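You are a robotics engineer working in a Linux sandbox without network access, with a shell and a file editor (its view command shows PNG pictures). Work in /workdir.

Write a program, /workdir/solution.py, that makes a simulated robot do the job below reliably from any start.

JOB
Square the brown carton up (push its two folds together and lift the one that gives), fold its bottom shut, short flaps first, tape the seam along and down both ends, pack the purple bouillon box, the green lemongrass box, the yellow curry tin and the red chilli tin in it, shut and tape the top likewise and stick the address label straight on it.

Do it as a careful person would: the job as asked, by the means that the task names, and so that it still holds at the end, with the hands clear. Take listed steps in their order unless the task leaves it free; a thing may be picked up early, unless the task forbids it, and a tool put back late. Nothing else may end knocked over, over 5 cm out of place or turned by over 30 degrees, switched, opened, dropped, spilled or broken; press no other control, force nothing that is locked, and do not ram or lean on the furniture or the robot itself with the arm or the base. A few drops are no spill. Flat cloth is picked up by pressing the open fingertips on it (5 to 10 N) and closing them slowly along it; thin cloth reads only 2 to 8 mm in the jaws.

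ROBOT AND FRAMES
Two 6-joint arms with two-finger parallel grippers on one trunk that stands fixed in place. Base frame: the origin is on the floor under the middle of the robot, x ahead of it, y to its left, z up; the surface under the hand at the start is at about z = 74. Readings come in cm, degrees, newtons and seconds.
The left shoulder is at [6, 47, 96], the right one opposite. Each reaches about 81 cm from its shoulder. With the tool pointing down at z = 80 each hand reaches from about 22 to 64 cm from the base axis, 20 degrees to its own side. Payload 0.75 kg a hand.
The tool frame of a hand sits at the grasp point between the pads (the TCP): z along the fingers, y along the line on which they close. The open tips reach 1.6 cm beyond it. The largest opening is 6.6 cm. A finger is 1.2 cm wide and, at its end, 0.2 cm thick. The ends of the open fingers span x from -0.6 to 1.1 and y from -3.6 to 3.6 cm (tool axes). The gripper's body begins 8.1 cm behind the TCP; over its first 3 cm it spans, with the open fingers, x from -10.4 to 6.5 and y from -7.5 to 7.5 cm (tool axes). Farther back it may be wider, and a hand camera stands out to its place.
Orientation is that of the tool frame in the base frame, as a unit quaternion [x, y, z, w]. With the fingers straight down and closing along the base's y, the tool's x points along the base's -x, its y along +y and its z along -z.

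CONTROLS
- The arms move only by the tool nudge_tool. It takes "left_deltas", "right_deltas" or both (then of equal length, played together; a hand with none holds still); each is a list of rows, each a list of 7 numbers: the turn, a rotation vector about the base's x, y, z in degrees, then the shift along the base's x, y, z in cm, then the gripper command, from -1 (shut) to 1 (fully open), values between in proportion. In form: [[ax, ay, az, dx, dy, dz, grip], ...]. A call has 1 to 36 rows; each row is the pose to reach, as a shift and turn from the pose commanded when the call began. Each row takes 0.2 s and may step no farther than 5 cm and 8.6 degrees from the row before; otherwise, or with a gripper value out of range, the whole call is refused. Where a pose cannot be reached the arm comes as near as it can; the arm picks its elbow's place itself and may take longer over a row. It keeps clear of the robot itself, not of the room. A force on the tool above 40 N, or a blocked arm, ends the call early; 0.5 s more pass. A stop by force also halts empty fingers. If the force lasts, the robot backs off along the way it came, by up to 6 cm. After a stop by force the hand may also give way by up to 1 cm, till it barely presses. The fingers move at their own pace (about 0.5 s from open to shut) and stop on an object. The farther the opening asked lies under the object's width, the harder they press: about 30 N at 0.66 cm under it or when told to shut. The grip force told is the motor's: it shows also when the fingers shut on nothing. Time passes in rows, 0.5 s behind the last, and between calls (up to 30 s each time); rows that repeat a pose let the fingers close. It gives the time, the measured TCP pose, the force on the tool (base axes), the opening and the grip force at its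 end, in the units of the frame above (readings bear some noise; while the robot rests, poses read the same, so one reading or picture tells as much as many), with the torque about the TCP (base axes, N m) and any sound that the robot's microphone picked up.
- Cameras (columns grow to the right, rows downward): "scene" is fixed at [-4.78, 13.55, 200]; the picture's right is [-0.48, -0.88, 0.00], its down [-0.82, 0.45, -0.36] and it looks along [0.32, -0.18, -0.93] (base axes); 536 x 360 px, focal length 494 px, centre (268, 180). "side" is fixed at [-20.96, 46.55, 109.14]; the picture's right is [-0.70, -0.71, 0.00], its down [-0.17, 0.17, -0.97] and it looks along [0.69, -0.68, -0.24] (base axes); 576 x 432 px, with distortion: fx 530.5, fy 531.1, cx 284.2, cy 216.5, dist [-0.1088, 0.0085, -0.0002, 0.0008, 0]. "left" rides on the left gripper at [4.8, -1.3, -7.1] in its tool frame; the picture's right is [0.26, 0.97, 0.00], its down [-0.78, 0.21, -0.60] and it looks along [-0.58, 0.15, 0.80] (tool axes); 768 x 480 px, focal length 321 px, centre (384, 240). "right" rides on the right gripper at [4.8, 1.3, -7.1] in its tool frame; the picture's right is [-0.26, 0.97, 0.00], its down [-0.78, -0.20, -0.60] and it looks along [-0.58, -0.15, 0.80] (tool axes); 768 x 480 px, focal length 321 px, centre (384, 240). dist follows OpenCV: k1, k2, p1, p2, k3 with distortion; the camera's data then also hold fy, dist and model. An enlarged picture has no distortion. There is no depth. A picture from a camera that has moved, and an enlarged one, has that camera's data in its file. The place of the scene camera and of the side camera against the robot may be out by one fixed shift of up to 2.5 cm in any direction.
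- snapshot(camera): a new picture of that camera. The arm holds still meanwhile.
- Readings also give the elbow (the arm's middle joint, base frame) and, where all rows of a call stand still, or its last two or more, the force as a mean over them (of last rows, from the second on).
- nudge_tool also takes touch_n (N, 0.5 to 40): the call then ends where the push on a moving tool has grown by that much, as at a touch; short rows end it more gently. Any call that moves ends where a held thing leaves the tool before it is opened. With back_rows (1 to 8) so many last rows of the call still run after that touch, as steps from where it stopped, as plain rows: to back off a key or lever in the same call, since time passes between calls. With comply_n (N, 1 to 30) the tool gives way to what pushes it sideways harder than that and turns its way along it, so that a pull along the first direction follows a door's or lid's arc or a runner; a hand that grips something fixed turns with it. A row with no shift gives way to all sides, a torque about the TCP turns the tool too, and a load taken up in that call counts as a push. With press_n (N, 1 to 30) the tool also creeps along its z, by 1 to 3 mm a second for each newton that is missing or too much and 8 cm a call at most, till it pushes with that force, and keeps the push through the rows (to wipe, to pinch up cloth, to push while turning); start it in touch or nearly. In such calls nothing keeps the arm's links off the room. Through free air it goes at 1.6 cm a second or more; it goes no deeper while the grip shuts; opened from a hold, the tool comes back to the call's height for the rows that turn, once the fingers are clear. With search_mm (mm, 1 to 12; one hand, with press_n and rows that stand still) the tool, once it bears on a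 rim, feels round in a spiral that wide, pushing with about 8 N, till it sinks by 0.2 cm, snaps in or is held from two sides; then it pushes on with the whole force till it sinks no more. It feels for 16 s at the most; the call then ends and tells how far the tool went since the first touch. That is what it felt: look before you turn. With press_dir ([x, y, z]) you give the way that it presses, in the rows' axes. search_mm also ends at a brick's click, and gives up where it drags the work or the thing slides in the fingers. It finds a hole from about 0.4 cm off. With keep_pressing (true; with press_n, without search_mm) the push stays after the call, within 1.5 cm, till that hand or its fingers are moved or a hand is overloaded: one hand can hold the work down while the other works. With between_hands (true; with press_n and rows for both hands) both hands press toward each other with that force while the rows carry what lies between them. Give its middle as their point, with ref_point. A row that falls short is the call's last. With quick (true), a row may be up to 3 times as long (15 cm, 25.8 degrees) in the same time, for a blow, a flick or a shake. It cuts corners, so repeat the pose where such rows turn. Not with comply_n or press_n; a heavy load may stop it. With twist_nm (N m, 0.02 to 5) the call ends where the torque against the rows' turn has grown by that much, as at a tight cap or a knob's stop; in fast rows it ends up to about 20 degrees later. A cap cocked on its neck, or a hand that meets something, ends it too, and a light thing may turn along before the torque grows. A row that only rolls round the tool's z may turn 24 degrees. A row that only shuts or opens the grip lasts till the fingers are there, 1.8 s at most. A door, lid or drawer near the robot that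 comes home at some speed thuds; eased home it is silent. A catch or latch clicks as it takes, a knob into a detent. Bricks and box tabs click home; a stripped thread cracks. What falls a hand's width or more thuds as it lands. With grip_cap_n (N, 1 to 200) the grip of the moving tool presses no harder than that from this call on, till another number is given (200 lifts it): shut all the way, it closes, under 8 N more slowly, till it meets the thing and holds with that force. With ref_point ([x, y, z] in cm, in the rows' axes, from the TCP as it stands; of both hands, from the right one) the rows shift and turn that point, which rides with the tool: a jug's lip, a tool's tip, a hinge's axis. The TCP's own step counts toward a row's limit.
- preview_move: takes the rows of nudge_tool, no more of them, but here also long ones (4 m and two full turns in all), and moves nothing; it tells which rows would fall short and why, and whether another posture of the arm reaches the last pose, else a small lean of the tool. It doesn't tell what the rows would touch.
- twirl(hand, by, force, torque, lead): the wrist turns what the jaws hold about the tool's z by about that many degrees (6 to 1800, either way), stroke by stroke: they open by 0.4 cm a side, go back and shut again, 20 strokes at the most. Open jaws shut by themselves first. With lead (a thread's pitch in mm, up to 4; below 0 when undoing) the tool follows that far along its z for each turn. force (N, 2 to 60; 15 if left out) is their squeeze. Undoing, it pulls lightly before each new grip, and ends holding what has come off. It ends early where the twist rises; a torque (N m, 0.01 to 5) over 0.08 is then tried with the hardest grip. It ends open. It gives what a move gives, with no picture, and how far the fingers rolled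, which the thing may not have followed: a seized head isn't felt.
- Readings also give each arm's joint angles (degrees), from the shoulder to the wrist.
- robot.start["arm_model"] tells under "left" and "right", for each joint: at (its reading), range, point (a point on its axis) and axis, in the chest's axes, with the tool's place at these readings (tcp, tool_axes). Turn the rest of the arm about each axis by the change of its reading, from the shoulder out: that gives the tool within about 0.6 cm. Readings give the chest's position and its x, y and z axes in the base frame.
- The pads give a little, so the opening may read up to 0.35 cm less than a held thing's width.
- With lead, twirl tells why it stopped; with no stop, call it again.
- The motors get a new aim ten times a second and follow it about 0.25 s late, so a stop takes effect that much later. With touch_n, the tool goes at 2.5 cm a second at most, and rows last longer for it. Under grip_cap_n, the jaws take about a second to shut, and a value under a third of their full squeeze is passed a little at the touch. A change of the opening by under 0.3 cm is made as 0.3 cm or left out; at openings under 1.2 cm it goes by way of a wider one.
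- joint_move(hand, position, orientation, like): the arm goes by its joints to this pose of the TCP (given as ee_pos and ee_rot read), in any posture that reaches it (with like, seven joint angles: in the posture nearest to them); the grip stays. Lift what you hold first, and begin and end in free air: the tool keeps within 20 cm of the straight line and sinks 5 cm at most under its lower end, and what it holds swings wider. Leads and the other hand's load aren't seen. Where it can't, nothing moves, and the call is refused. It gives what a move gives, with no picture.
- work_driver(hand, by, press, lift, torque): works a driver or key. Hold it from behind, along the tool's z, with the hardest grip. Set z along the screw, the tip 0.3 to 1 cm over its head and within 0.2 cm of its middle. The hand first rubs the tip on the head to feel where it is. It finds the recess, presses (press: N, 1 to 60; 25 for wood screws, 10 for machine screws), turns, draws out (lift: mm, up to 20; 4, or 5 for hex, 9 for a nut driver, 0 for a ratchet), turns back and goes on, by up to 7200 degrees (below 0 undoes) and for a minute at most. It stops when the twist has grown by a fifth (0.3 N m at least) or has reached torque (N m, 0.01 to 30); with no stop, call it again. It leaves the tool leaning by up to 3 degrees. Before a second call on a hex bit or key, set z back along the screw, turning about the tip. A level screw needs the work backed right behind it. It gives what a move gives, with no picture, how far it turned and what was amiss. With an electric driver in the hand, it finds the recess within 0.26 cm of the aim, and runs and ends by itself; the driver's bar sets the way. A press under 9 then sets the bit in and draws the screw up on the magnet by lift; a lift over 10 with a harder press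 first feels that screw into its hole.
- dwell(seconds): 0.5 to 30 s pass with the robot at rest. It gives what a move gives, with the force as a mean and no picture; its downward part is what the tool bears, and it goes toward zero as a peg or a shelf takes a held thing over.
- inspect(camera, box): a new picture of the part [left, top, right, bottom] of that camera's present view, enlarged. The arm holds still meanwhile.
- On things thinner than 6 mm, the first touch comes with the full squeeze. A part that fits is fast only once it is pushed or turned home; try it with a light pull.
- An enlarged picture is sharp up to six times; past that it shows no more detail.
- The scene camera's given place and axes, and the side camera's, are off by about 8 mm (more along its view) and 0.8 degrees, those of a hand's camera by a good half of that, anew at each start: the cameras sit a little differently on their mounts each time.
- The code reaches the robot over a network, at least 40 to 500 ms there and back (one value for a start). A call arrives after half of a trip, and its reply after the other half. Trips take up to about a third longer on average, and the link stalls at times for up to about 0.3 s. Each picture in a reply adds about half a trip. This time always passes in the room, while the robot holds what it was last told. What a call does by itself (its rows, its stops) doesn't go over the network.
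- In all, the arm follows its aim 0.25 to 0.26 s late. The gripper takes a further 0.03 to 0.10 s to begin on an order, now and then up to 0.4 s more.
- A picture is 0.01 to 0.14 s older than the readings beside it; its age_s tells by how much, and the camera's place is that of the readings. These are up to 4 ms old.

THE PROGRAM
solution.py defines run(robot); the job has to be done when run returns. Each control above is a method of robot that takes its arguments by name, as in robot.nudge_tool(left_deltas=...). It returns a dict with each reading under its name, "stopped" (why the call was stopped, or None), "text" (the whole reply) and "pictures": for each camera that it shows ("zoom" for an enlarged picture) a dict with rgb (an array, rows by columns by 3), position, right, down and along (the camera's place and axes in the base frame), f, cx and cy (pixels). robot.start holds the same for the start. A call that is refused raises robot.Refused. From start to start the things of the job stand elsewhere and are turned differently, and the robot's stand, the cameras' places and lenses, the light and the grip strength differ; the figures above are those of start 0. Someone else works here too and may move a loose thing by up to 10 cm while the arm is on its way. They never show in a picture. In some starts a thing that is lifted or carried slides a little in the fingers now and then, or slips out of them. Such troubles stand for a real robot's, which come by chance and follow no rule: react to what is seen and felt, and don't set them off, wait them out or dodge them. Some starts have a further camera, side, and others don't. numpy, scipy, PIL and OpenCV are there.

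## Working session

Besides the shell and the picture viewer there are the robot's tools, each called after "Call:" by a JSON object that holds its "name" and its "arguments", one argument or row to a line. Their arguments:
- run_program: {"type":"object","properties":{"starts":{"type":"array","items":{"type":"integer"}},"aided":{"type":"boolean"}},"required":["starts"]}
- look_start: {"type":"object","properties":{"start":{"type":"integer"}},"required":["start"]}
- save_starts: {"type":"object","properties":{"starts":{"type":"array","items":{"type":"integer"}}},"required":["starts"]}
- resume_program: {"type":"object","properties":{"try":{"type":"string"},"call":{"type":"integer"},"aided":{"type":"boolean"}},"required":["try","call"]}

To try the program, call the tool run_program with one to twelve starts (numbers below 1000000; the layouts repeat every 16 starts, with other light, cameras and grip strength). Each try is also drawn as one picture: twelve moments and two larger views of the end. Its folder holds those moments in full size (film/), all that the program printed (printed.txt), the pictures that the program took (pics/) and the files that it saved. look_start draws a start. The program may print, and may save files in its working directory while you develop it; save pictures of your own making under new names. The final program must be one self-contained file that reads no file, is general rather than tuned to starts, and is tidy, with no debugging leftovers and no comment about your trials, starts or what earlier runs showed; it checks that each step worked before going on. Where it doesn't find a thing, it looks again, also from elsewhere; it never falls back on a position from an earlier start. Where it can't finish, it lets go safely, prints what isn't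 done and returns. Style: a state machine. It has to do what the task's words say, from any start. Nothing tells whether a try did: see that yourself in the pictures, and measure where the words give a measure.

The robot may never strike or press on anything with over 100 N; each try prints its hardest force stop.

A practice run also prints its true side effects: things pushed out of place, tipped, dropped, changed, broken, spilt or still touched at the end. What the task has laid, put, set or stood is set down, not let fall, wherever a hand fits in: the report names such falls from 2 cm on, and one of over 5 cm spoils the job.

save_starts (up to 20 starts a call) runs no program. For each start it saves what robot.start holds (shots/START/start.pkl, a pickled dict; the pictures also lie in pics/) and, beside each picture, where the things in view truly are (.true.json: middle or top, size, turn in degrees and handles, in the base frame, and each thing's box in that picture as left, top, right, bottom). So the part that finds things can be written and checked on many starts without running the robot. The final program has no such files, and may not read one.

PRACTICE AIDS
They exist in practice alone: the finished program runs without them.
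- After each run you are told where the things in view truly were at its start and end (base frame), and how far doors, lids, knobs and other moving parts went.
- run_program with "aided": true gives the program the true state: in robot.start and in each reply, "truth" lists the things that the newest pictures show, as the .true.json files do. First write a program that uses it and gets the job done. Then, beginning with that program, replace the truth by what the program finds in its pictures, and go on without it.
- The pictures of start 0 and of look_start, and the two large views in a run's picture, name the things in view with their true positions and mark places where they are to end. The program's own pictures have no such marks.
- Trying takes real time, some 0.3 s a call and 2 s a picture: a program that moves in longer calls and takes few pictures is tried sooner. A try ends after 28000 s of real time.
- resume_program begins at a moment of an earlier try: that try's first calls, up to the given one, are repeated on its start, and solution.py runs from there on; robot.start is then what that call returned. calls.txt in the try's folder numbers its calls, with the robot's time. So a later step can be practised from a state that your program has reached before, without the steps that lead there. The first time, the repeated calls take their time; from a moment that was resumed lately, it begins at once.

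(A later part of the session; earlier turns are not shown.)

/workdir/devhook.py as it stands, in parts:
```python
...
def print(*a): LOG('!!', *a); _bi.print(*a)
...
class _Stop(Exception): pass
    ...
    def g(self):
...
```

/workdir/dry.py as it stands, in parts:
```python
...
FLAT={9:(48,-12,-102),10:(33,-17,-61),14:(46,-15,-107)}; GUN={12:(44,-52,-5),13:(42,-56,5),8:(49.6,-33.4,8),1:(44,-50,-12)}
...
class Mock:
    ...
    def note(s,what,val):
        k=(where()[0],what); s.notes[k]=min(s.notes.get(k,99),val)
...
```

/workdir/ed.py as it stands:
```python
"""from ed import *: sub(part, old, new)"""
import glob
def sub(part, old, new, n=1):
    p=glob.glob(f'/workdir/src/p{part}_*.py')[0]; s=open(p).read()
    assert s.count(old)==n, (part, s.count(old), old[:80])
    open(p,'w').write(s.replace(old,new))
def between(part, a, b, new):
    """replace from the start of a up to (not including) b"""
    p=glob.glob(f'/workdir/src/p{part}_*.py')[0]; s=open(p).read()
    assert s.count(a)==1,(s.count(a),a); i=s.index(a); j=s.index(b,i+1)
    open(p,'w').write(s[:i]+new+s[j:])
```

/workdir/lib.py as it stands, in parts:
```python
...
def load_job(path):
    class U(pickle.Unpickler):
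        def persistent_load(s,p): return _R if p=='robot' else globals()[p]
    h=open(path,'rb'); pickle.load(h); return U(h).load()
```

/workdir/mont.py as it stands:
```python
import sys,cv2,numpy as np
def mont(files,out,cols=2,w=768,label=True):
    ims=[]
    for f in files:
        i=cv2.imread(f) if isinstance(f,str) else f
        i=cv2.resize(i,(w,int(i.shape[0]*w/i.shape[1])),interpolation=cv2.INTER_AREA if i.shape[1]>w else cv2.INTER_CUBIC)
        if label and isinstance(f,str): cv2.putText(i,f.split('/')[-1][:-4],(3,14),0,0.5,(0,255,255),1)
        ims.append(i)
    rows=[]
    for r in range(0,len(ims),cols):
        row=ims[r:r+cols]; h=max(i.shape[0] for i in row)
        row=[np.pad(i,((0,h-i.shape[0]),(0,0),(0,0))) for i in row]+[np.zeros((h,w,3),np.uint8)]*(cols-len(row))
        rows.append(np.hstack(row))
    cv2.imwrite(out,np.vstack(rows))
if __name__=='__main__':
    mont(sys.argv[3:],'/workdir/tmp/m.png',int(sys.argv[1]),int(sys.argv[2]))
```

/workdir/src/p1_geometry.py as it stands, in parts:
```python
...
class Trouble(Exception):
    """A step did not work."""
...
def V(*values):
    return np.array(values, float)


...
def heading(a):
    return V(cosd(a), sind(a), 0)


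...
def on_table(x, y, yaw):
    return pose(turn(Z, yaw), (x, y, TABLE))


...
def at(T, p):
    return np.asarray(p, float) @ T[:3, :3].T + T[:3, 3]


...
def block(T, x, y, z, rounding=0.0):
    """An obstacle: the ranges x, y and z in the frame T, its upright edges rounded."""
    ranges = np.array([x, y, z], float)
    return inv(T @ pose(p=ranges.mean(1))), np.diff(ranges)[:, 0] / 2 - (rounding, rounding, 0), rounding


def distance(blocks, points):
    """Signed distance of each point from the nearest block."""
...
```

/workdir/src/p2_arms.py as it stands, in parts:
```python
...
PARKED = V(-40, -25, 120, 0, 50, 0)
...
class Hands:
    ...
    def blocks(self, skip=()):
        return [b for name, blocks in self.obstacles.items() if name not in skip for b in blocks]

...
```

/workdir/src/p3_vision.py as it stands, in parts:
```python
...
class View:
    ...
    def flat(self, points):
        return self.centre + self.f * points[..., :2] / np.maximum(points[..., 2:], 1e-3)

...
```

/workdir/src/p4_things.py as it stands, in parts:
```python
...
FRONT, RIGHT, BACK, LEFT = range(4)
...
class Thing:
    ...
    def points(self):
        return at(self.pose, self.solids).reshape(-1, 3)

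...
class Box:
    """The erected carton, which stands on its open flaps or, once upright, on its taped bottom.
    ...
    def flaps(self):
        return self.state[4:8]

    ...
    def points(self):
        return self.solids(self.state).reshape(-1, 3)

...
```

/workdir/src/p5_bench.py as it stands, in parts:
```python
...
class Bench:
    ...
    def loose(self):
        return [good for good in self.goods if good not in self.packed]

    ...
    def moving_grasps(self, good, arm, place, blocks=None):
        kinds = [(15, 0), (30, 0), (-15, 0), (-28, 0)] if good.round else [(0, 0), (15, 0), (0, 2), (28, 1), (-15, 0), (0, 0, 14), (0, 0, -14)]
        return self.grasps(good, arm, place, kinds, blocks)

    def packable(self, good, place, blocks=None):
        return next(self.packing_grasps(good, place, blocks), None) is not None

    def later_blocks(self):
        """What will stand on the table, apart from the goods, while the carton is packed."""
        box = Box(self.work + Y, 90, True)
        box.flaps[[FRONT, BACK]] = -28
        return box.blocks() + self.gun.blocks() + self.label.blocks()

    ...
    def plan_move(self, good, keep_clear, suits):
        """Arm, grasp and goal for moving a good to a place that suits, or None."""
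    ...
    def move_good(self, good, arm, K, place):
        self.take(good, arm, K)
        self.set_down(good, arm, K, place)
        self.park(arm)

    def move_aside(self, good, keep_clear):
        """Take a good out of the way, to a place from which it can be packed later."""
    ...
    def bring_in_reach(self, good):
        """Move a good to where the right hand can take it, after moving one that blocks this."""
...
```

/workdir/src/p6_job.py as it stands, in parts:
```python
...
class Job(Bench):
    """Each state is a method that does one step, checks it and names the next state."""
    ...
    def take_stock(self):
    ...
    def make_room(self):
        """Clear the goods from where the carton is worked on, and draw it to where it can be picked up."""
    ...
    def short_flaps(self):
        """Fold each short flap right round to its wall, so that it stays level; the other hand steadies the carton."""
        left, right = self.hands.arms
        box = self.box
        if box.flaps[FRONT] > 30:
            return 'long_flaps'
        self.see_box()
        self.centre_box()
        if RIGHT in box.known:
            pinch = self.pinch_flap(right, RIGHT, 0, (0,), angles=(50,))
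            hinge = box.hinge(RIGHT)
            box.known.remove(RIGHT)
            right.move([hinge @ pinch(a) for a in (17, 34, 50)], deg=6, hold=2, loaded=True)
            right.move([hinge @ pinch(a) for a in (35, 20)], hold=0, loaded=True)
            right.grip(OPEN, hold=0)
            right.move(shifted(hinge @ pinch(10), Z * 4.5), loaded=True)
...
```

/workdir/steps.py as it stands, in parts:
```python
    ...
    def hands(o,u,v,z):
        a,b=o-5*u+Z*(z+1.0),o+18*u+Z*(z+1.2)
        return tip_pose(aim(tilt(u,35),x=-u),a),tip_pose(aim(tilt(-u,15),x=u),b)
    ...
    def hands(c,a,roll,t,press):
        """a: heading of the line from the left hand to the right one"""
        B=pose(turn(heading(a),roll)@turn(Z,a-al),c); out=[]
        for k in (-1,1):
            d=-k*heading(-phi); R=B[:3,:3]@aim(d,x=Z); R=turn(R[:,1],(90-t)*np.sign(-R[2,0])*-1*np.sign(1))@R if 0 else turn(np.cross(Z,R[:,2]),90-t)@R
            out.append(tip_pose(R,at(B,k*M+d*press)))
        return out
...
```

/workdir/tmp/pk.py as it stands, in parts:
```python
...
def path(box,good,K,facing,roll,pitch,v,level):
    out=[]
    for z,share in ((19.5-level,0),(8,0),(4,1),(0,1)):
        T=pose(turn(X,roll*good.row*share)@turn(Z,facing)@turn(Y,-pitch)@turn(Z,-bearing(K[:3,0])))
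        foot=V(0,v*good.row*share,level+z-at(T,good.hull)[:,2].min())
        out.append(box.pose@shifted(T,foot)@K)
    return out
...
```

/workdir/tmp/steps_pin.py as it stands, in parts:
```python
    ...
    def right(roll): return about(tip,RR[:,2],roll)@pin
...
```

```bash
cd /workdir && cat > tmp/top.py <<'EOF'
from lib import *
import matplotlib; matplotlib.use('Agg')
EOF
python3 -c "import matplotlib" 2>&1; ls runs/116_start77/job*; cat src/p1_geometry.py | sed -n 1,163p | grep -n "^def \|^[A-Z]" ; sed -n '/^def block/,/^def dense/p' src/p1_geometry.py
```

```text
Traceback (most recent call last):
  File "<string>", line 1, in <module>
    import matplotlib
ModuleNotFoundError: No module named 'matplotlib'
runs/116_start77/job_132.6_make_room.pkl
runs/116_start77/job_168.0_make_room.pkl
runs/116_start77/job_183.7_make_room.pkl
runs/116_start77/job_183.7_stand_up.pkl
runs/116_start77/job_235.7_square.pkl
runs/116_start77/job_280.8_short_flaps.pkl
runs/116_start77/job_342.0_long_flaps.pkl
runs/116_start77/job_373.1_fetch_gun.pkl
runs/116_start77/job_394.1_hang_gun.pkl
runs/116_start77/job_4.9_calibrate.pkl
runs/116_start77/job_404.7_tape.pkl
runs/116_start77/job_461.3_return_gun.pkl
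runs/116_start77/job_489.0_check_tape.pkl
runs/116_start77/job_503.0_turn_over.pkl
runs/116_start77/job_531.7_open_top.pkl
runs/116_start77/job_582.1_pack.pkl
runs/116_start77/job_616.6_pack.pkl
runs/116_start77/job_650.9_pack.pkl
runs/116_start77/job_685.7_pack.pkl
runs/116_start77/job_720.4_pack.pkl
runs/116_start77/job_754.6_pack.pkl
runs/116_start77/job_83.8_make_room.pkl
runs/116_start77/job_83.8_take_stock.pkl
3:Lengths are in cm and angles in degrees; a pose is a 4 x 4 matrix in the base frame.
4:The job is a state machine (class Job). It first calibrates both arms and the scene
11:X, Y, Z = np.eye(3)
12:TABLE = 74.0
13:TIP = 1.6
14:OPEN = 6.6
23:def V(*values):
27:def norm(v):
31:def unit(v):
35:def sind(a):
39:def cosd(a):
43:def wrap(a):
47:def heading(a):
51:def bearing(v):
55:def tilt(toward, a):
60:def turn(axis, a):
66:def spin(v):
70:def rotvec(R):
74:def aim(z, x):
81:def pose(R=np.eye(3), p=(0, 0, 0)):
87:def on_table(x, y, yaw):
91:def place_of(T):
95:def tip_pose(R, p, side=0.0):
100:def nudged(x, pivot):
106:def inv(T):
110:def at(T, p):
114:def shifted(T, d):
118:def blend(A, B, t):
122:def gap(A, B):
128:def steps_between(A, B, cm, deg):
132:def dense(poses, cm=3.0, deg=8.0):
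140:def grid(x, y, z, n=2):
145:def drum(x, y, radius, z):
150:def block(T, x, y, z, rounding=0.0):
156:def distance(blocks, points):
def block(T, x, y, z, rounding=0.0):
    """An obstacle: the ranges x, y and z in the frame T, its upright edges rounded."""
    ranges = np.array([x, y, z], float)
    return inv(T @ pose(p=ranges.mean(1))), np.diff(ranges)[:, 0] / 2 - (rounding, rounding, 0), rounding


def distance(blocks, points):
    """Signed distance of each point from the nearest block."""
    signed = lambda a, b: np.hypot(np.maximum(a, 0), np.maximum(b, 0)) + np.minimum(np.maximum(a, b), 0)
    out = np.full(len(points), 99.0)
    for T, half, rounding in blocks:
        x, y, z = (np.abs(at(T, points)) - half).T
        out = np.minimum(out, signed(signed(x, y) - rounding, z))
    return out
```

```bash
cd /workdir && ls runs/116_start77/*trouble* | head; python3 - <<'EOF'
import sys; sys.path.insert(0,'.')
from lib import *
for f in sorted(glob.glob('runs/116_start77/job_*_make_room.pkl'))+sorted(glob.glob('runs/116_start77/job_*_pack.pkl'))[:1]+glob.glob('runs/116_start77/job_*take_stock.pkl'):
    j=load_job(f); print(f,[g.place for g in j.goods],j.flat.place,j.gun.place,j.label.place,j.edge,j.border,j.work, j.box and j.box.state)
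EOF
```

```text
runs/116_start77/f396_trouble_scene.jpg
runs/116_start77/f397_trouble_left.jpg
runs/116_start77/f398_trouble_right.jpg
runs/116_start77/f408_trouble_scene.jpg
runs/116_start77/f409_trouble_left.jpg
runs/116_start77/f410_trouble_right.jpg
runs/116_start77/f422_trouble_scene.jpg
runs/116_start77/f423_trouble_left.jpg
runs/116_start77/f424_trouble_right.jpg
runs/116_start77/f436_trouble_scene.jpg
runs/116_start77/job_132.6_make_room.pkl [array([43.3,  7.5, 75. ]), array([ 32.59,  10.91, 131.47]), array([44.23, -5.99, -0.  ]), array([52.7 , 10.64, -0.  ])] [ 42.36 -23.45 -81.76] [ 54.31 -58.55   6.33] [61.24  6.94 -2.9 ] 27.30024533315251 18.985102094033994 [ 40.  -14.5 -46. ] None
runs/116_start77/job_168.0_make_room.pkl [array([43.3 ,  7.54, 75.37]), array([ 32.59,  10.91, 131.59]), array([49.3,  3. , 80. ]), array([52.7 , 10.64, -0.  ])] [ 42.37 -23.46 -81.77] [ 54.31 -58.55   6.33] [61.24  6.94 -2.9 ] 27.30024533315251 18.985102094033994 [ 40.  -14.5 -46. ] None
runs/116_start77/job_183.7_make_room.pkl [array([43.31,  7.53, 75.54]), array([ 32.59,  10.91, 131.55]), array([49.55,  3.04, -0.  ]), array([52.7 , 10.63, -0.  ])] [ 46.17 -16.93 -81.94] [ 54.31 -58.55   6.33] [61.24  6.94 -2.9 ] 27.30024533315251 18.985102094033994 [ 40.  -14.5 -46. ] None
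runs/116_start77/job_83.8_make_room.pkl [array([ 33.46,  -0.83, 157.27]), array([ 32.59,  10.91, 131.5 ]), array([44.23, -5.98,  0.  ]), array([52.69, 10.65, -0.  ])] [ 42.36 -23.46 -81.75] [ 54.31 -58.55   6.33] [61.24  6.94 -2.9 ] 27.30024533315251 18.985102094033994 [ 40.  -14.5 -46. ] None
runs/116_start77/job_582.1_pack.pkl [array([43.31,  7.53, 75.5 ]), array([ 32.59,  10.91, 131.57]), array([49.56,  3.06,  0.  ]), array([52.7 , 10.64, -0.  ])] [ 46.38 -17.19 -81.87] [ 54.44 -58.89   5.72] [61.24  6.94 -2.9 ] 27.30024533315251 18.985102094033994 [ 40.  -14.5 -46. ] [ 39.71 -14.41 -46.05  92.69 -25.45   0.   -23.99   0.    89.96  90.01  90.    90.  ]
runs/116_start77/job_83.8_take_stock.pkl [None, None, None, None] None None None None None None None
```

View /workdir/runs/116_start77/f396_trouble_scene.jpg

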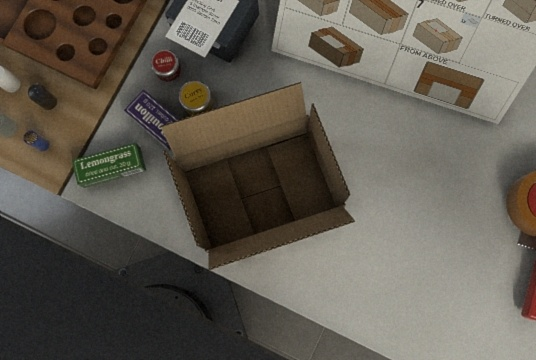

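```bash
cd /workdir && cat > tmp/m77.py <<'EOF'
from lib import *
j=load_job('runs/116_start77/job_582.1_pack.pkl')
good=j.goods[0]
print('grasps now', [(a.side,len(list(j.moving_grasps(good,a,good.place)))) for a in j.hands.arms])
for g in j.goods: print(g.name,g.place,[(a.side,len(list(j.moving_grasps(g,a,g.place)))) for a in j.hands.arms], j.packable(g,g.place))
bl=j.hands.blocks([g.name for g in j.goods])
print('     '+''.join(f'{y:4.0f}' for y in np.arange(20,-32,-2)))
for x in np.arange(60,26,-2):
    row=''
    for y in np.arange(20,-32,-2):
        p=l=0
        for yaw in range(0,180,15):
            pl=V(x,y,yaw); hull=at(on_table(*pl),good.hull[good.hull[:,2]==0]+Z)
            if distance(bl,hull).min()<1.5 or hull[:,0].min()<j.edge-0.5: continue
            P=j.packable(good,pl,bl); L=next(j.moving_grasps(good,j.left,pl,bl),None) is not None
            p+=P; l+=P and L
        row+=f' {p:x}/{l:x}' if p else '   .'
    print(f'{x:4.0f} '+row)
EOF
time PYTHONPATH=. python3 tmp/m77.py
```

```text
Traceback (most recent call last):
  File "/workdir/tmp/m77.py", line 1, in <module>
    from lib import *
  File "/workdir/lib.py", line 3, in <module>
    for _f in sorted(glob.glob('/workdir/src/p*.py')): exec(compile(open(_f).read(),_f,'exec'),globals())
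                                                       ~~~~^^^^^^^^^^^^^^^^^^^^^^^^^^^^^^^^^^^^^^^^^^^^^^
  File "/workdir/src/p1_geometry.py", line 7, in <module>
    import cv2
ModuleNotFoundError: No module named 'cv2'

real	0m0.042s
user	0m0.034s
sys	0m0.007s
```

```bash
cd /workdir && time PYTHONPATH=.:$PYTHONPATH python3 tmp/m77.py
```

```text
grasps now [('left', 3), ('right', 0)]
purple bouillon box [43.31  7.53 75.5 ] [('left', 3), ('right', 0)] False
green lemongrass box [ 32.59  10.91 131.57] [('left', 6), ('right', 0)] False
yellow curry tin [49.56  3.06  0.  ] [('left', 5), ('right', 0)] False
red chilli tin [52.7  10.64 -0.  ] [('left', 11), ('right', 0)] False
       20  18  16  14  12  10   8   6   4   2   0  -2  -4  -6  -8 -10 -12 -14 -16 -18 -20 -22 -24 -26 -28 -30
  60    .   .   .   .   .   .   .   .   .   .   .   .   .   .   .   .   .   .   .   . 1/0 6/0 c/0 c/0 c/0 c/0
  58    .   .   .   .   .   .   .   .   .   .   .   .   .   .   .   .   .   .   .   . 1/0 1/0 6/0 c/0 c/0 c/0
  56    .   .   .   .   .   .   .   .   .   .   .   .   .   .   .   .   .   .   .   .   .   .   . 4/0 c/0 c/0
  54    .   .   .   .   .   .   .   .   .   .   .   .   .   .   .   .   .   .   .   .   .   .   .   . 4/0 c/0
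  52    .   .   .   .   .   .   .   .   .   .   .   .   .   .   .   .   .   .   .   .   .   .   .   .   . 4/0
  50    .   .   .   .   .   .   .   .   .   .   .   .   .   .   .   .   .   .   .   .   .   .   .   .   .   .
  48    .   .   .   .   .   .   .   .   .   .   .   .   .   .   .   .   .   .   .   .   .   .   .   .   .   .
  46    .   .   .   .   .   .   .   .   .   .   .   .   .   .   .   .   .   .   .   .   .   .   .   .   .   .
  44    .   .   .   .   .   .   .   .   .   .   .   .   .   .   .   .   .   .   .   .   .   .   .   .   .   .
  42    .   .   .   .   .   .   .   .   .   .   .   .   .   .   .   .   .   .   .   .   .   .   .   .   .   .
  40    .   .   .   .   .   .   .   .   .   .   .   .   .   .   .   .   .   .   .   .   .   .   .   .   .   .
  38    .   .   .   .   .   . 2/2   .   .   .   .   .   .   .   .   .   .   .   .   .   .   .   .   .   .   .
  36    .   .   .   .   .   . 3/3   .   .   .   .   .   .   .   .   .   .   .   .   .   .   .   .   .   .   .
  34    .   .   .   .   . 4/4 6/6 1/1   .   .   .   .   .   .   .   .   .   .   .   .   .   .   .   .   .   .
  32    .   .   .   .   . 4/4 6/6 3/3 1/1   .   .   .   .   .   .   .   .   .   .   .   .   .   .   .   .   .
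  30    .   .   .   . 1/1 1/1 1/1 1/1   .   .   .   .   .   .   .   .   .   .   .   .   .   .   .   .   . 1/0
  28    .   .   .   .   .   .   .   .   .   .   .   .   .   .   .   .   .   .   .   .   .   .   .   .   .   .
real	0m9.952s
user	0m9.874s
sys	0m0.051s
```

```bash
cd /workdir && python3 - <<'EOF'
from ed import *
between(5,"    def bring_in_reach(self, good):","        raise Trouble(f'no way to get at the {good.name}')",'''    def bring_in_reach(self, good):
        """Move a good to where the right hand can take it, or else one that blocks this: aside, or first into that hand's reach."""
        keep_clear = self.box.blocks()
        hand_over = lambda good: self.plan_move(good, keep_clear, lambda place: self.packable(good, place))
        plan = hand_over(good)
        if plan:
            return self.move_good(good, *plan)
        for other in self.loose[1:]:
            del self.hands.obstacles[other.name]
            plan = hand_over(good)
            self.note(other)
            if not plan:
                continue
            if self.move_aside(other, keep_clear + [block(on_table(*place), (-7.5, 7.5), (-6, 6), (0, 5)) for place in (plan[2], good.place)]):
                return None
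            plan = not self.packable(other, other.place) and hand_over(other)
            if plan:
                return self.move_good(other, *plan)
''')
EOF
cat > tmp/mc.py <<'EOF'
"""Monte Carlo of the logistics only: python3 tmp/mc.py first last"""
import sys; sys.path.insert(0,'/workdir')
import lib; from lib import *
import dry as D
LAY=D.LAY
def case(seed,verbose=False):
    rng=np.random.default_rng(seed); n=seed%16; rb=D.Mock(n); L=LAY[n]; J=rb.job=Job(rb); ev=[]
    W={g.name:np.array(L[g.name],float) for g in J.goods}
    J.flat.place=(V(*D.FLAT[n]) if n in D.FLAT else np.array(L['brown carton'],float))+rng.normal(0,(.5,.5,2))
    J.gun.place=V(*D.GUN[n]) if n in D.GUN else np.array(L['gun?'],float); p=L['address label']+(0,0,90); p[2]=(p[2]+90)%180-90; J.label.place=p
    for g in J.goods: g.place=W[g.name]
    for t in J.goods+[J.flat,J.gun,J.label]: J.note(t)
    def jog(g,d,a):
        for _ in range(200):
            p=g.place+np.r_[heading(rng.uniform(0,360))[:2]*rng.uniform(0,d),rng.uniform(-a,a)]; h=at(on_table(*p),g.hull[g.hull[:,2]==0]+Z)
            if distance(J.hands.blocks([g.name]),h).min()>0.8 and h[:,0].min()>25 and h[:,1].max()<20 and h[:,0].max()<62: g.place=p; J.note(g); return
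    for g in J.goods: jog(g,1.5,12)
    if seed//16%2: jog(J.goods[rng.integers(4)],10,30)
    J.edge=min(t.points[:,0].min() for t in J.goods+[J.flat]); J.border=min(22,max(g.points[:,1].max() for g in J.goods)+2.5); J.work=V(np.clip(J.edge+11.5,40,41),-14.5,-46)
    for a in J.hands.arms: a.reading=PARKED.copy()
    def moved(g,arm,K,p): ev.append(f'{g.name.split()[1][:4]}{arm.side[0].upper()}{g.place[:2].round().astype(int)}>{p[:2].round().astype(int)}'); g.place=p+rng.normal(0,(.25,.25,1)); J.note(g)
    J.move_good=moved; J.park=lambda *a: None; J.locate=lambda *a: None
    class Drag(Exception): pass
    def grip(*a,**k): raise Drag
    J.right.grip=grip; sp=J.scoop_place
    def scoop(): r=sp(); J.target=r[0]; return r
    J.scoop_place=scoop; t0=time.time(); ok=True
    try:
        for k in range(22):
            try:
                if J.make_room()=='stand_up': break
            except Drag: ev.append('drag'); J.flat.place=J.target+rng.normal(0,(.2,.2,.5)); J.note(J.flat)
        else: raise Trouble('make_room loops')
        ev.append('|'); J.box=Box(J.work+(0,0,0)+rng.normal(0,(.4,.4,1.5)),90,True); J.box.flaps[[FRONT,BACK]]=-24.5; J.note(J.box)
        for k in range(40):
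            if not J.loose: break
            g=J.loose[0]
            if J.packable(g,g.place): J.packed.append(g); del J.hands.obstacles[g.name]; ev.append('+'+g.name[:3])
            else: J.bring_in_reach(g)
        else: raise Trouble('pack loops')
    except Trouble as e: ok=False; ev.append(f'TROUBLE {e} '+str([g.place.round().astype(int).tolist() for g in J.loose]))
    case.job=J
    return ok,f'{seed} L{n} cpu {time.time()-t0:.0f} '+' '.join(ev)
if __name__=='__main__':
    from multiprocessing import Pool
    R=[]
    for ok,line in Pool(2).imap(case,range(int(sys.argv[1]),int(sys.argv[2]))): R.append(ok); print(line[:400],flush=True)
    print(sum(R),'of',len(R))
EOF
cat > tmp/m77.py <<'EOF'
from lib import *
J=load_job('runs/116_start77/job_582.1_pack.pkl')
def moved(g,arm,K,p): print(g.name,arm.side,g.place,p,time.process_time()); g.place=p; J.note(g)
J.move_good=moved
while J.loose:
    g=J.loose[0]
    if J.packable(g,g.place): J.packed.append(g); del J.hands.obstacles[g.name]; print('+',g.name)
    else: J.bring_in_reach(g)
EOF
export PYTHONPATH=.:$PYTHONPATH; time python3 tmp/m77.py; OMP_NUM_THREADS=1 timeout 400 python3 tmp/mc.py 0 32 | tr -s ' '
```

```text
green lemongrass box left [ 32.59  10.91 131.57] [32.8 10.5 60. ] 21.843031968
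green lemongrass box right [32.8 10.5 60. ] [ 29.8 -30.   90. ] 34.100813936
purple bouillon box left [43.31  7.53 75.5 ] [35.8  9.  75. ] 36.126680963
+ purple bouillon box
+ green lemongrass box
yellow curry tin left [49.56  3.06  0.  ] [38.8  9.   0. ] 37.630916527
+ yellow curry tin
red chilli tin left [52.7  10.64 -0.  ] [40.3 12.   0. ] 38.642133048
+ red chilli tin
0 L0 cpu 7 currL[45 2]>[44 8] chilL[36 2]>[36 4] drag | bouiL[26 4]>[27 3] +pur lemoL[32 16]>[29 12] +gre currL[44 7]>[41 12] +yel +red
1 L1 cpu 9 currL[44 3]>[45 6] drag | bouiL[31 2]>[27 3] +pur lemoL[34 12]>[33 10] +gre currL[45 6]>[37 8] +yel chilL[44 15]>[40 12] +red
2 L2 cpu 6 drag | bouiL[27 12]>[28 10] +pur lemoL[30 23]>[29 12] +gre currL[45 10]>[41 12] +yel chilL[46 20]>[41 12] +red
3 L3 cpu 10 chilR[56 -3]>[44 10] drag | bouiL[46 22]>[28 8] +pur lemoL[32 22]>[28 8] +gre +yel chilL[44 11]>[41 12] +red
4 L4 cpu 6 drag | bouiL[38 15]>[33 10] +pur lemoL[35 27]>[29 12] +gre currL[48 11]>[39 12] +yel chilL[47 22]>[41 12] +red
5 L5 cpu 29 chilR[ 56 -12]>[33 3] drag | lemoR[26 12]>[ 29 -28] bouiL[39 12]>[29 10] +pur TROUBLE no way to get at the green lemongrass box [[29, -29, 1], [42, 4, -101], [33, 3, 240]]
6 L6 cpu 9 drag | bouiL[32 18]>[28 12] +pur lemoL[45 26]>[33 10] +gre currL[45 14]>[40 12] +yel chilL[56 8]>[40 9] +red
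7 L7 cpu 15 bouiL[28 -8]>[29 2] currL[43 2]>[44 4] drag | bouiL[28 2]>[36 8] +pur lemoL[26 12]>[27 10] +gre currL[44 5]>[38 6] +yel chilL[44 13]>[41 12] +red
8 L8 cpu 6 drag | bouiL[37 13]>[35 9] +pur lemoL[40 24]>[36 9] +gre currL[53 16]>[41 12] +yel chilL[52 27]>[41 12] +red
9 L9 cpu 13 bouiR[27 -9]>[25 2] drag | bouiR[25 2]>[ 28 -30] +pur lemoL[31 9]>[31 9] +gre currL[44 7]>[40 9] +yel chilL[36 17]>[35 15] +red
10 L10 cpu 8 currL[50 2]>[49 3] drag | +pur lemoL[31 16]>[29 12] +gre currL[49 3]>[38 14] +yel chilL[39 5]>[38 6] +red
11 L11 cpu 7 drag | bouiL[36 9]>[36 8] +pur lemoL[33 20]>[29 12] +gre currL[53 10]>[41 10] +yel chilL[52 22]>[41 12] +red
12 L12 cpu 4 currL[44 2]>[42 4] drag | +pur lemoL[28 15]>[28 12] +gre currL[41 4]>[37 6] +yel chilL[41 13]>[40 12] +red
13 L13 cpu 46 bouiL[34 -1]>[45 9] currL[45 -6]>[30 3] drag | lemoR[33 11]>[ 30 -30] bouiL[45 9]>[30 12] +pur +gre +yel chilL[53 11]>[39 12] +red
14 L14 cpu 23 lemoL[39 5]>[37 6] currL[50 3]>[49 6] drag | lemoL[37 6]>[42 8] bouiL[33 16]>[33 10] +pur lemoL[42 8]>[36 9] +gre currL[49 6]>[40 9] +yel chilL[55 20]>[40 12] +red
15 L15 cpu 5 drag | bouiL[32 8]>[32 8] +pur lemoL[36 17]>[32 10] +gre currL[49 11]>[41 12] +yel chilL[48 21]>[40 12] +red
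16 L0 cpu 4 currL[45 2]>[43 8] chilL[36 3]>[36 4] drag | +pur lemoL[32 15]>[28 12] +gre currL[43 7]>[40 12] +yel +red
17 L1 cpu 12 currL[40 1]>[42 4] drag | bouiL[31 3]>[30 3] +pur lemoL[35 13]>[33 10] +gre currL[42 4]>[37 8] currL[37 8]>[37 8] +yel chilL[45 14]>[40 12] +red
18 L2 cpu 11 drag | lemoL[32 17]>[38 15] bouiL[27 12]>[28 12] +pur lemoL[38 15]>[35 9] +gre currL[46 11]>[40 12] +yel chilL[46 20]>[40 12] +red
19 L3 cpu 10 chilR[56 -2]>[44 10] drag | bouiL[46 22]>[29 6] +pur lemoL[32 22]>[28 12] +gre +yel chilL[44 10]>[38 10] +red
20 L4 cpu 6 drag | bouiL[41 14]>[38 8] +pur lemoL[35 27]>[29 12] +gre currL[48 11]>[41 12] +yel chilL[47 22]>[41 12] +red
21 L5 cpu 32 chilR[ 57 -11]>[35 4] drag | lemoR[26 12]>[ 29 -28] bouiL[41 13]>[29 10] +pur lemoR[ 29 -28]>[ 29 -30] +gre currL[43 4]>[41 12] currL[41 11]>[41 12] +yel +red
22 L6 cpu 9 drag | bouiL[32 18]>[28 12] +pur lemoL[45 26]>[36 9] +gre currL[46 15]>[40 12] +yel chilL[55 8]>[40 12] +red
23 L7 cpu 33 bouiL[28 -8]>[29 2] currL[42 2]>[45 6] drag | lemoL[26 12]>[27 16] bouiL[28 1]>[27 2] +pur lemoL[27 17]>[29 12] +gre currL[45 6]>[32 4] +yel +red
24 L8 cpu 5 | bouiL[35 15]>[32 10] +pur lemoL[40 24]>[36 9] +gre currL[52 17]>[41 12] +yel chilL[52 27]>[41 12] +red
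25 L9 cpu 29 bouiL[27 -9]>[28 18] | lemoL[29 9]>[28 2] bouiL[27 18]>[28 12] +pur lemoL[27 2]>[28 2] +gre currL[44 9]>[40 9] +yel chilL[37 17]>[35 15] +red
26 L10 cpu 9 currL[51 2]>[48 3] drag | +pur lemoL[39 14]>[33 10] +gre currL[48 3]>[41 12] +yel chilL[39 4]>[38 6] +red
27 L11 cpu 11 drag | lemoL[33 20]>[41 20] bouiL[35 10]>[34 9] +pur lemoL[41 19]>[35 9] +gre currL[48 12]>[38 12] +yel chilL[52 22]>[38 14] +red
28 L12 cpu 4 currL[43 3]>[42 4] drag | +pur lemoL[28 15]>[28 12] +gre currL[41 5]>[37 6] +yel chilL[43 14]>[40 12] +red
29 L13 cpu 23 bouiL[34 -1]>[32 8] currL[45 -5]>[50 3] currL[50 3]>[50 3] drag | +pur lemoL[41 8]>[35 9] +gre currL[51 3]>[38 10] +yel chilL[54 10]>[38 10] +red
30 L14 cpu 20 drag | lemoL[38 6]>[41 6] bouiL[34 17]>[32 10] +pur lemoL[41 6]>[38 8] +gre currL[51 4]>[39 9] +yel chilL[55 20]>[39 12] +red
31 L15 cpu 4 drag | +pur lemoL[37 18]>[33 10] +gre currL[47 7]>[40 12] +yel chilL[48 21]>[40 12] +red
31 of 32
real	0m39.313s
user	0m38.662s
sys	0m0.062s
```

```bash
cd /workdir && python3 - <<'EOF'
from ed import *
sub(5,'''        box = Box(self.work + Y, 90, True)
        box.flaps[[FRONT, BACK]] = -28
        return box.blocks()''','''        box = self.box
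        if not (box and box.upright):
            box = Box(self.work + Y, 90, True)
            box.flaps[[FRONT, BACK]] = -28
        return box.blocks()''')
EOF
export PYTHONPATH=.:$PYTHONPATH; (OMP_NUM_THREADS=1 python3 tmp/mc.py 0 128 > tmp/mc1.txt 2>&1 &) ; grep '^!!\|^==\|STOP' runs/116_start71/log.txt | cut -c1-170 | head -70
```

```text
== survey at call None t 0 cpu 0
== calibrate at call 2 t 5 cpu 1
== take_stock at call 66 t 95 cpu 5
== make_room at call 66 t 95 cpu 5
== make_room at call 100 t 133 cpu 12
== make_room at call 126 t 165 cpu 14
!! make_room: the carton did not follow the hand
== make_room at call 148 t 184 cpu 15
== make_room at call 163 t 199 cpu 16
== make_room at call 180 t 214 cpu 17
== stand_up at call 180 t 214 cpu 18
!! stand_up: the back flap is not between the fingers
== make_room at call 217 t 267 cpu 18
== make_room at call 232 t 284 cpu 20
== stand_up at call 232 t 284 cpu 21
== square at call 266 t 335 cpu 21
== short_flaps at call 284 t 382 cpu 21
== long_flaps at call 316 t 436 cpu 24
== fetch_gun at call 338 t 468 cpu 25
== hang_gun at call 349 t 490 cpu 26
== tape at call 353 t 494 cpu 26
== return_gun at call 392 t 557 cpu 27
== check_tape at call 400 t 586 cpu 27
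== turn_over at call 413 t 600 cpu 27
== open_top at call 426 t 627 cpu 28
== pack at call 461 t 680 cpu 29
== pack at call 495 t 734 cpu 40
== pack at call 527 t 784 cpu 49
== pack at call 551 t 818 cpu 52
== pack at call 583 t 858 cpu 53
== pack at call 607 t 891 cpu 56
== pack at call 636 t 929 cpu 57
== pack at call 658 t 957 cpu 58
== short_flaps at call 689 t 1002 cpu 63
== long_flaps at call 722 t 1056 cpu 66
!! long_flaps: the long flaps are not shut
== short_flaps at call 752 t 1101 cpu 67
== long_flaps at call 752 t 1101 cpu 67
!! long_flaps: out of the right arm's reach
== short_flaps at call 758 t 1104 cpu 67
== long_flaps at call 758 t 1104 cpu 67
!! long_flaps: out of the right arm's reach
== short_flaps at call 764 t 1109 cpu 67
== long_flaps at call 764 t 1109 cpu 67
!! long_flaps: out of the right arm's reach
== short_flaps at call 770 t 1113 cpu 67
== long_flaps at call 770 t 1113 cpu 67
!! long_flaps: out of the right arm's reach
== short_flaps at call 776 t 1118 cpu 67
== long_flaps at call 776 t 1118 cpu 67
!! long_flaps: out of the right arm's reach
== short_flaps at call 782 t 1122 cpu 67
!! Not done: fold its top, tape its top, stick the label on.
```

```bash
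cd /workdir && awk '/^== short_flaps at call 689/,/^== short_flaps at call 758/' runs/116_start71/log.txt | tr -s ' ' | cut -c1-230 | sed 's/nudge //; s/long_flaps/lf/g; s/short_flaps/sf/g' | sed -n 28,130p
```

```text
711 1028s see_box:1086<sf:1564 inspe scene
712 1028s see_box:1086<sf:1564 snaps left
713 1028s see_box:1086<sf:1564 snaps right
 fit 713_156 card share 0.82 n 421 x[39.9 -13.7 -47.3 91.1 -22.9 19.1 -25.8 0. 90. 90. 90. 90. ] sd 0.05
 truth front[45.1 -8.4 79.2] yaw -47.0 tilt 90 b-25 f-25 l0 r19 sq87
714 1031s sf:1565 L6 tip[31.3 -2.4 80.9] lag[-0.1 0.1 -0.1] a0 F[-2 8 2] w6.56 R6 tip[50.9 -23.7 88.4] lag[0.1 0.2 0.2] a1 F[-2 -0 2] w6.59
715 1037s sf:1579 R25 tip[48 -20.6 79.4] lag[-0.1 0.4 -0.1] a0 F[-5 -2 4] w2.24
716 1037s see_box:1086<sf:1574 inspe scene
717 1037s see_box:1086<sf:1574 snaps left
 fit 717_157 card share 0.94 n 289 x[39.6 -13.8 -47.6 92. -21.6 89.9 -27.6 0. 90. 90. 90. 90. ] sd 0.09
 truth front[45.1 -8.4 79.2] yaw -48.0 tilt 90 mid[39.7 -13.9 79.2] l0 r158 sq87
718 1040s sf:1576 L5 tip[29.6 -0.9 87.5] lag[0.1 -0 -0.2] a0 F[1 1 -4] w6.56
719 1046s sf:1579 L28 tip[33.9 -5.5 79.9] lag[-0.1 0.3 -0.6] a1 F[4 -6 0] w2.40
720 1051s sf:1588 dwell
721 1054s sf:1589 L15 tip[34.9 -6.4 89.9] lag[0.1 0 0.3] a1 F[1 -1 -4] w6.59 R15 tip[46.4 -19.4 90.1] lag[0.3 0.3 0.1] a0 F[1 0 -4] w6.59
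722 1056s sf:1592 L4 tip[29.9 -1.5 93.3] lag[0.2 0.1 -0.1] a0 F[4 -12 0] w6.59 R4 tip[48.4 -24.2 92.4] lag[0.3 0.2 -0.2] a0 F[-1 -1 -4] w6.59
723 1056s see_box:1086<sf:1593 inspe scene
724 1056s see_box:1086<sf:1593 snaps left
725 1056s see_box:1086<sf:1593 snaps right
 fit 725_158 card share 0.81 n 416 x[39.7 -14. -47.9 91.6 -22.4 88.1 -26.1 86.9 90. 90. 90. 90. ] sd 0.06
 truth front[45. -8.6 79.2] yaw -48.0 tilt 90 mid[39.5 -14. 79.2] b-25 f-25 l92 r96 sq87
 short flaps [-22.4 101. -26.1 95. ]
== lf at call 722 t 1056 cpu 66
726 1058s lf:1618 L1 tip[29.9 -1.3 93.2] lag[0.2 -0 0.1] a0 F[4 -11 1] w5.00 R1 tip[48.6 -24.1 92.7] lag[0.1 0.2 -0.5] a0 F[-4 -2 -2] w6.59
727 1060s lf:1620 joint R0 tip[37.6 -28.9 104.5] q[32 -31 138 -16 16 77]
728 1062s lf:1620 joint R0 tip[31.1 -37.3 86.9] q[26 -13 142 -9 40 68]
729 1063s lf:1620 joint R0 tip[28.4 -26.7 86.4] q[42 -11 143 -0 26 90]
730 1065s lf:1621 joint L0 tip[46.2 4.7 104.5] q[40 17 79 23 45 16]
731 1067s lf:1621 joint L0 tip[42 1.4 92.8] q[44 22 97 58 25 -39]
732 1067s see_box:1086<lf:1622 inspe scene
733 1067s see_box:1086<lf:1622 snaps left
734 1067s see_box:1086<lf:1622 snaps right
 fit 734_159 card share 0.87 n 483 x[39.8 -13.7 -48. 92.9 -24.5 102.9 -24.2 94.7 90. 90. 90. 90. ] sd 0.03
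 truth front[45. -8.6 79.2] yaw -48.0 tilt 90 mid[39.5 -14. 79.2] b-25 f-25 l92 r96 sq87
735 1070s lf:1624 L6 tip[43.3 -3.1 89 ] lag[0.2 -0.1 0.1] a1 F[-5 6 1] w5.00 R6 tip[30.3 -24.9 87.4] lag[-0.1 0 -0.1] a0 F[-3 -4 -1] w6.59
736 1072s lf:1625 L2 tip[43.3 -3.1 88.9] lag[0.2 -0.1 0.2] a1 F[-5 6 2] w0.24
737 1073s lf:1629 L2 tip[43.3 -3.1 88.9] lag[0.2 -0 0.2] a1 F[-5 6 2] w0.24
738 1078s lf:1630 R24 tip[37.8 -18.5 83.4] lag[-0.6 -0.1 -0.7] a2 F[3 2 9] w6.59
739 1078s see_box:1086<lf:1634 inspe scene
740 1078s see_box:1086<lf:1634 snaps left
 fit 740_160 card share 0.84 n 288 x[41.3 -13. -46.5 92.9 84.3 103.7 -21.9 94.7 90. 90. 90. 90. ] sd 0.04
 truth front[46.3 -7.8 79.2] yaw -46.0 tilt 90 mid[41. -13.3 79.2] b83 f-23 l92 r96
741 1083s lf:1635 L17 tip[40 -7 87] lag[-1 -0.7 0.2] a2 F[-2 12 4] w0.24 R17 tip[39.1 -17.9 82.9] lag[-0.2 0 -0.3] a1 F[-4 -4 5] w6.59
742 1087s lf:1638 L15 tip[40.2 -8.9 84.9] lag[-2.6 -0.2 -3.5] a4 F[-1 7 24] w4.43
 lf:1640 check_shut:1651
743 1087s inspe scene
744 1087s snaps left
745 1087s snaps right
 truth front[46.4 -8.2 79.2] yaw -45.0 tilt 90 mid[ 41.2 -13.8 79.2] b90 f90 l92 r96 sq87
!! lf: the long flaps are not shut
746 1089s clear:1270<let_go:1278 R2 tip[39.2 -18.2 82.9] lag[-0 0 -0] a0 F[-2 -1 4] w6.59
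747 1091s clear:1273<let_go:1278 R8 tip[37.7 -19.5 92.5] lag[0.1 0.1 -0.1] a0 F[0 1 -5] w6.59
748 1092s clear:1270<let_go:1278 L2 tip[40.6 -8.7 85 ] lag[-0.4 -0.2 -0.1] a0 F[1 -3 6] w6.59
749 1094s clear:1273<let_go:1278 L8 tip[38.1 -6.5 93.2] lag[-0 -0.3 0.4] a0 F[1 0 -6] w6.59
750 1097s park:1036<let_go:1278 joint R0 tip[33.1 -69.5 104.7] q[-41 -24 120 3 49 2]
751 1099s park:1036<let_go:1278 joint L0 tip[54 34.8 119.9] q[23 -8 92 -32 41 33]
752 1101s park:1036<let_go:1278 joint L0 tip[33.2 70 105.1] q[-39 -24 119 -2 50 -1]
== sf at call 752 t 1101 cpu 67
== lf at call 752 t 1101 cpu 67
753 1102s pinch_flap:1513<lf:1617 R1 tip[33 -69.5 104.8] lag[0.1 0 -0 ] a0 F[3 -3 2] w5.00
 lf:1617 centre_box:1527 pinch_flap:1514 goto:378
754 1102s inspe scene
755 1102s snaps left
756 1102s snaps right
 truth front[45.1 -7.9 79.2] yaw -45.0 tilt 90 
!! lf: out of the right arm's reach
757 1104s clear:1270<let_go:1278 R2 tip[32.9 -69.5 104.8] lag[0.1 0 -0 ] a0 F[5 -3 2] w6.59
758 1104s clear:1270<let_go:1278 L2 tip[33 69.8 105.3] lag[0.1 0.1 -0.2] a0 F[4 2 2] w6.59
== sf at call 758 t 1104 cpu 67
```

```bash
cd /workdir && python3 mont.py 2 700 runs/116_start71/f743_trouble_scene.jpg runs/116_start71/f744_trouble_left.jpg runs/116_start71/f745_trouble_right.jpg runs/116_start71/f754_trouble_scene.jpg; grep -h "long_flaps:16\(38\|39\|40\|41\).* L1[45] " runs/116_*/log.txt runs/105_*/log.txt | tr -s ' ' | cut -d' ' -f1,5-30 | cut -c1-120
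```

```text
269 L15 tip[38.1 -11.9 92.5] lag[-0.1 0.9 -3.7] a4 F[1 -2 21] w4.56
732 L15 tip[37.9 -12.1 85.1] lag[-0.3 1.4 -3.7] a4 F[-0 -2 21] w4.45
239 L15 tip[37.6 -12.1 92.3] lag[-0.4 0.7 -3.5] a4 F[1 -5 15] w4.45
626 L15 tip[37.7 -11.4 84.8] lag[-0.3 1.2 -3.4] a4 F[2 -6 20] w4.47
215 L15 tip[38.4 -12.1 92.4] lag[-0.4 0.7 -3.7] a4 F[-1 -1 18] w4.52
614 L15 tip[39.1 -11.9 85.1] lag[-0.4 1.4 -3.6] a4 F[-2 1 18] w4.49
229 L15 tip[37.5 -12.3 92.3] lag[-0.5 0.6 -3.5] a4 F[1 -3 18] w4.52
660 L15 tip[38.7 -11.4 84.9] lag[-0.3 1.2 -3.5] a4 F[-0 -2 18] w4.52
209 L15 tip[37.4 -11.9 92.3] lag[-0.3 0.9 -3.5] a4 F[1 -1 19] w4.48
242 L15 tip[37.3 -13.3 92.3] lag[-0.3 0.8 -3.6] a4 F[2 -6 15] w4.49
670 L15 tip[38 -11.8 85 ] lag[-0.4 1.3 -3.5] a4 F[-0 -1 21] w4.49
193 L15 tip[36.6 -12.5 92.4] lag[-0.3 0.8 -3.6] a4 F[2 -6 15] w4.51
607 L15 tip[37.5 -12 85 ] lag[-0.4 1.3 -3.6] a4 F[1 1 20] w4.49
336 L15 tip[36.3 -12.1 92.4] lag[-0.3 0.8 -3.6] a4 F[1 -7 17] w4.48
742 L15 tip[40.2 -8.9 84.9] lag[-2.6 -0.2 -3.5] a4 F[-1 7 24] w4.43
237 L15 tip[37.4 -12.4 92.4] lag[-0.3 0.8 -3.7] a4 F[2 -6 17] w4.47
618 L15 tip[37.6 -10.9 85 ] lag[-0.4 1.4 -3.6] a4 F[0 -1 20] w4.49
254 L15 tip[37.1 -12.9 92.4] lag[-0.2 0.8 -3.6] a4 F[1 -7 14] w4.48
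216 L15 tip[37.5 -12.4 92.4] lag[-0.3 0.7 -3.7] a4 F[0 -4 18] w4.52
206 L15 tip[37.9 -12.2 92.4] lag[-0.4 0.8 -3.6] a4 F[0 -1 18] w4.50
576 L15 tip[37.5 -12.2 84.9] lag[-0.3 1.1 -3.5] a4 F[1 -5 19] w4.49
```

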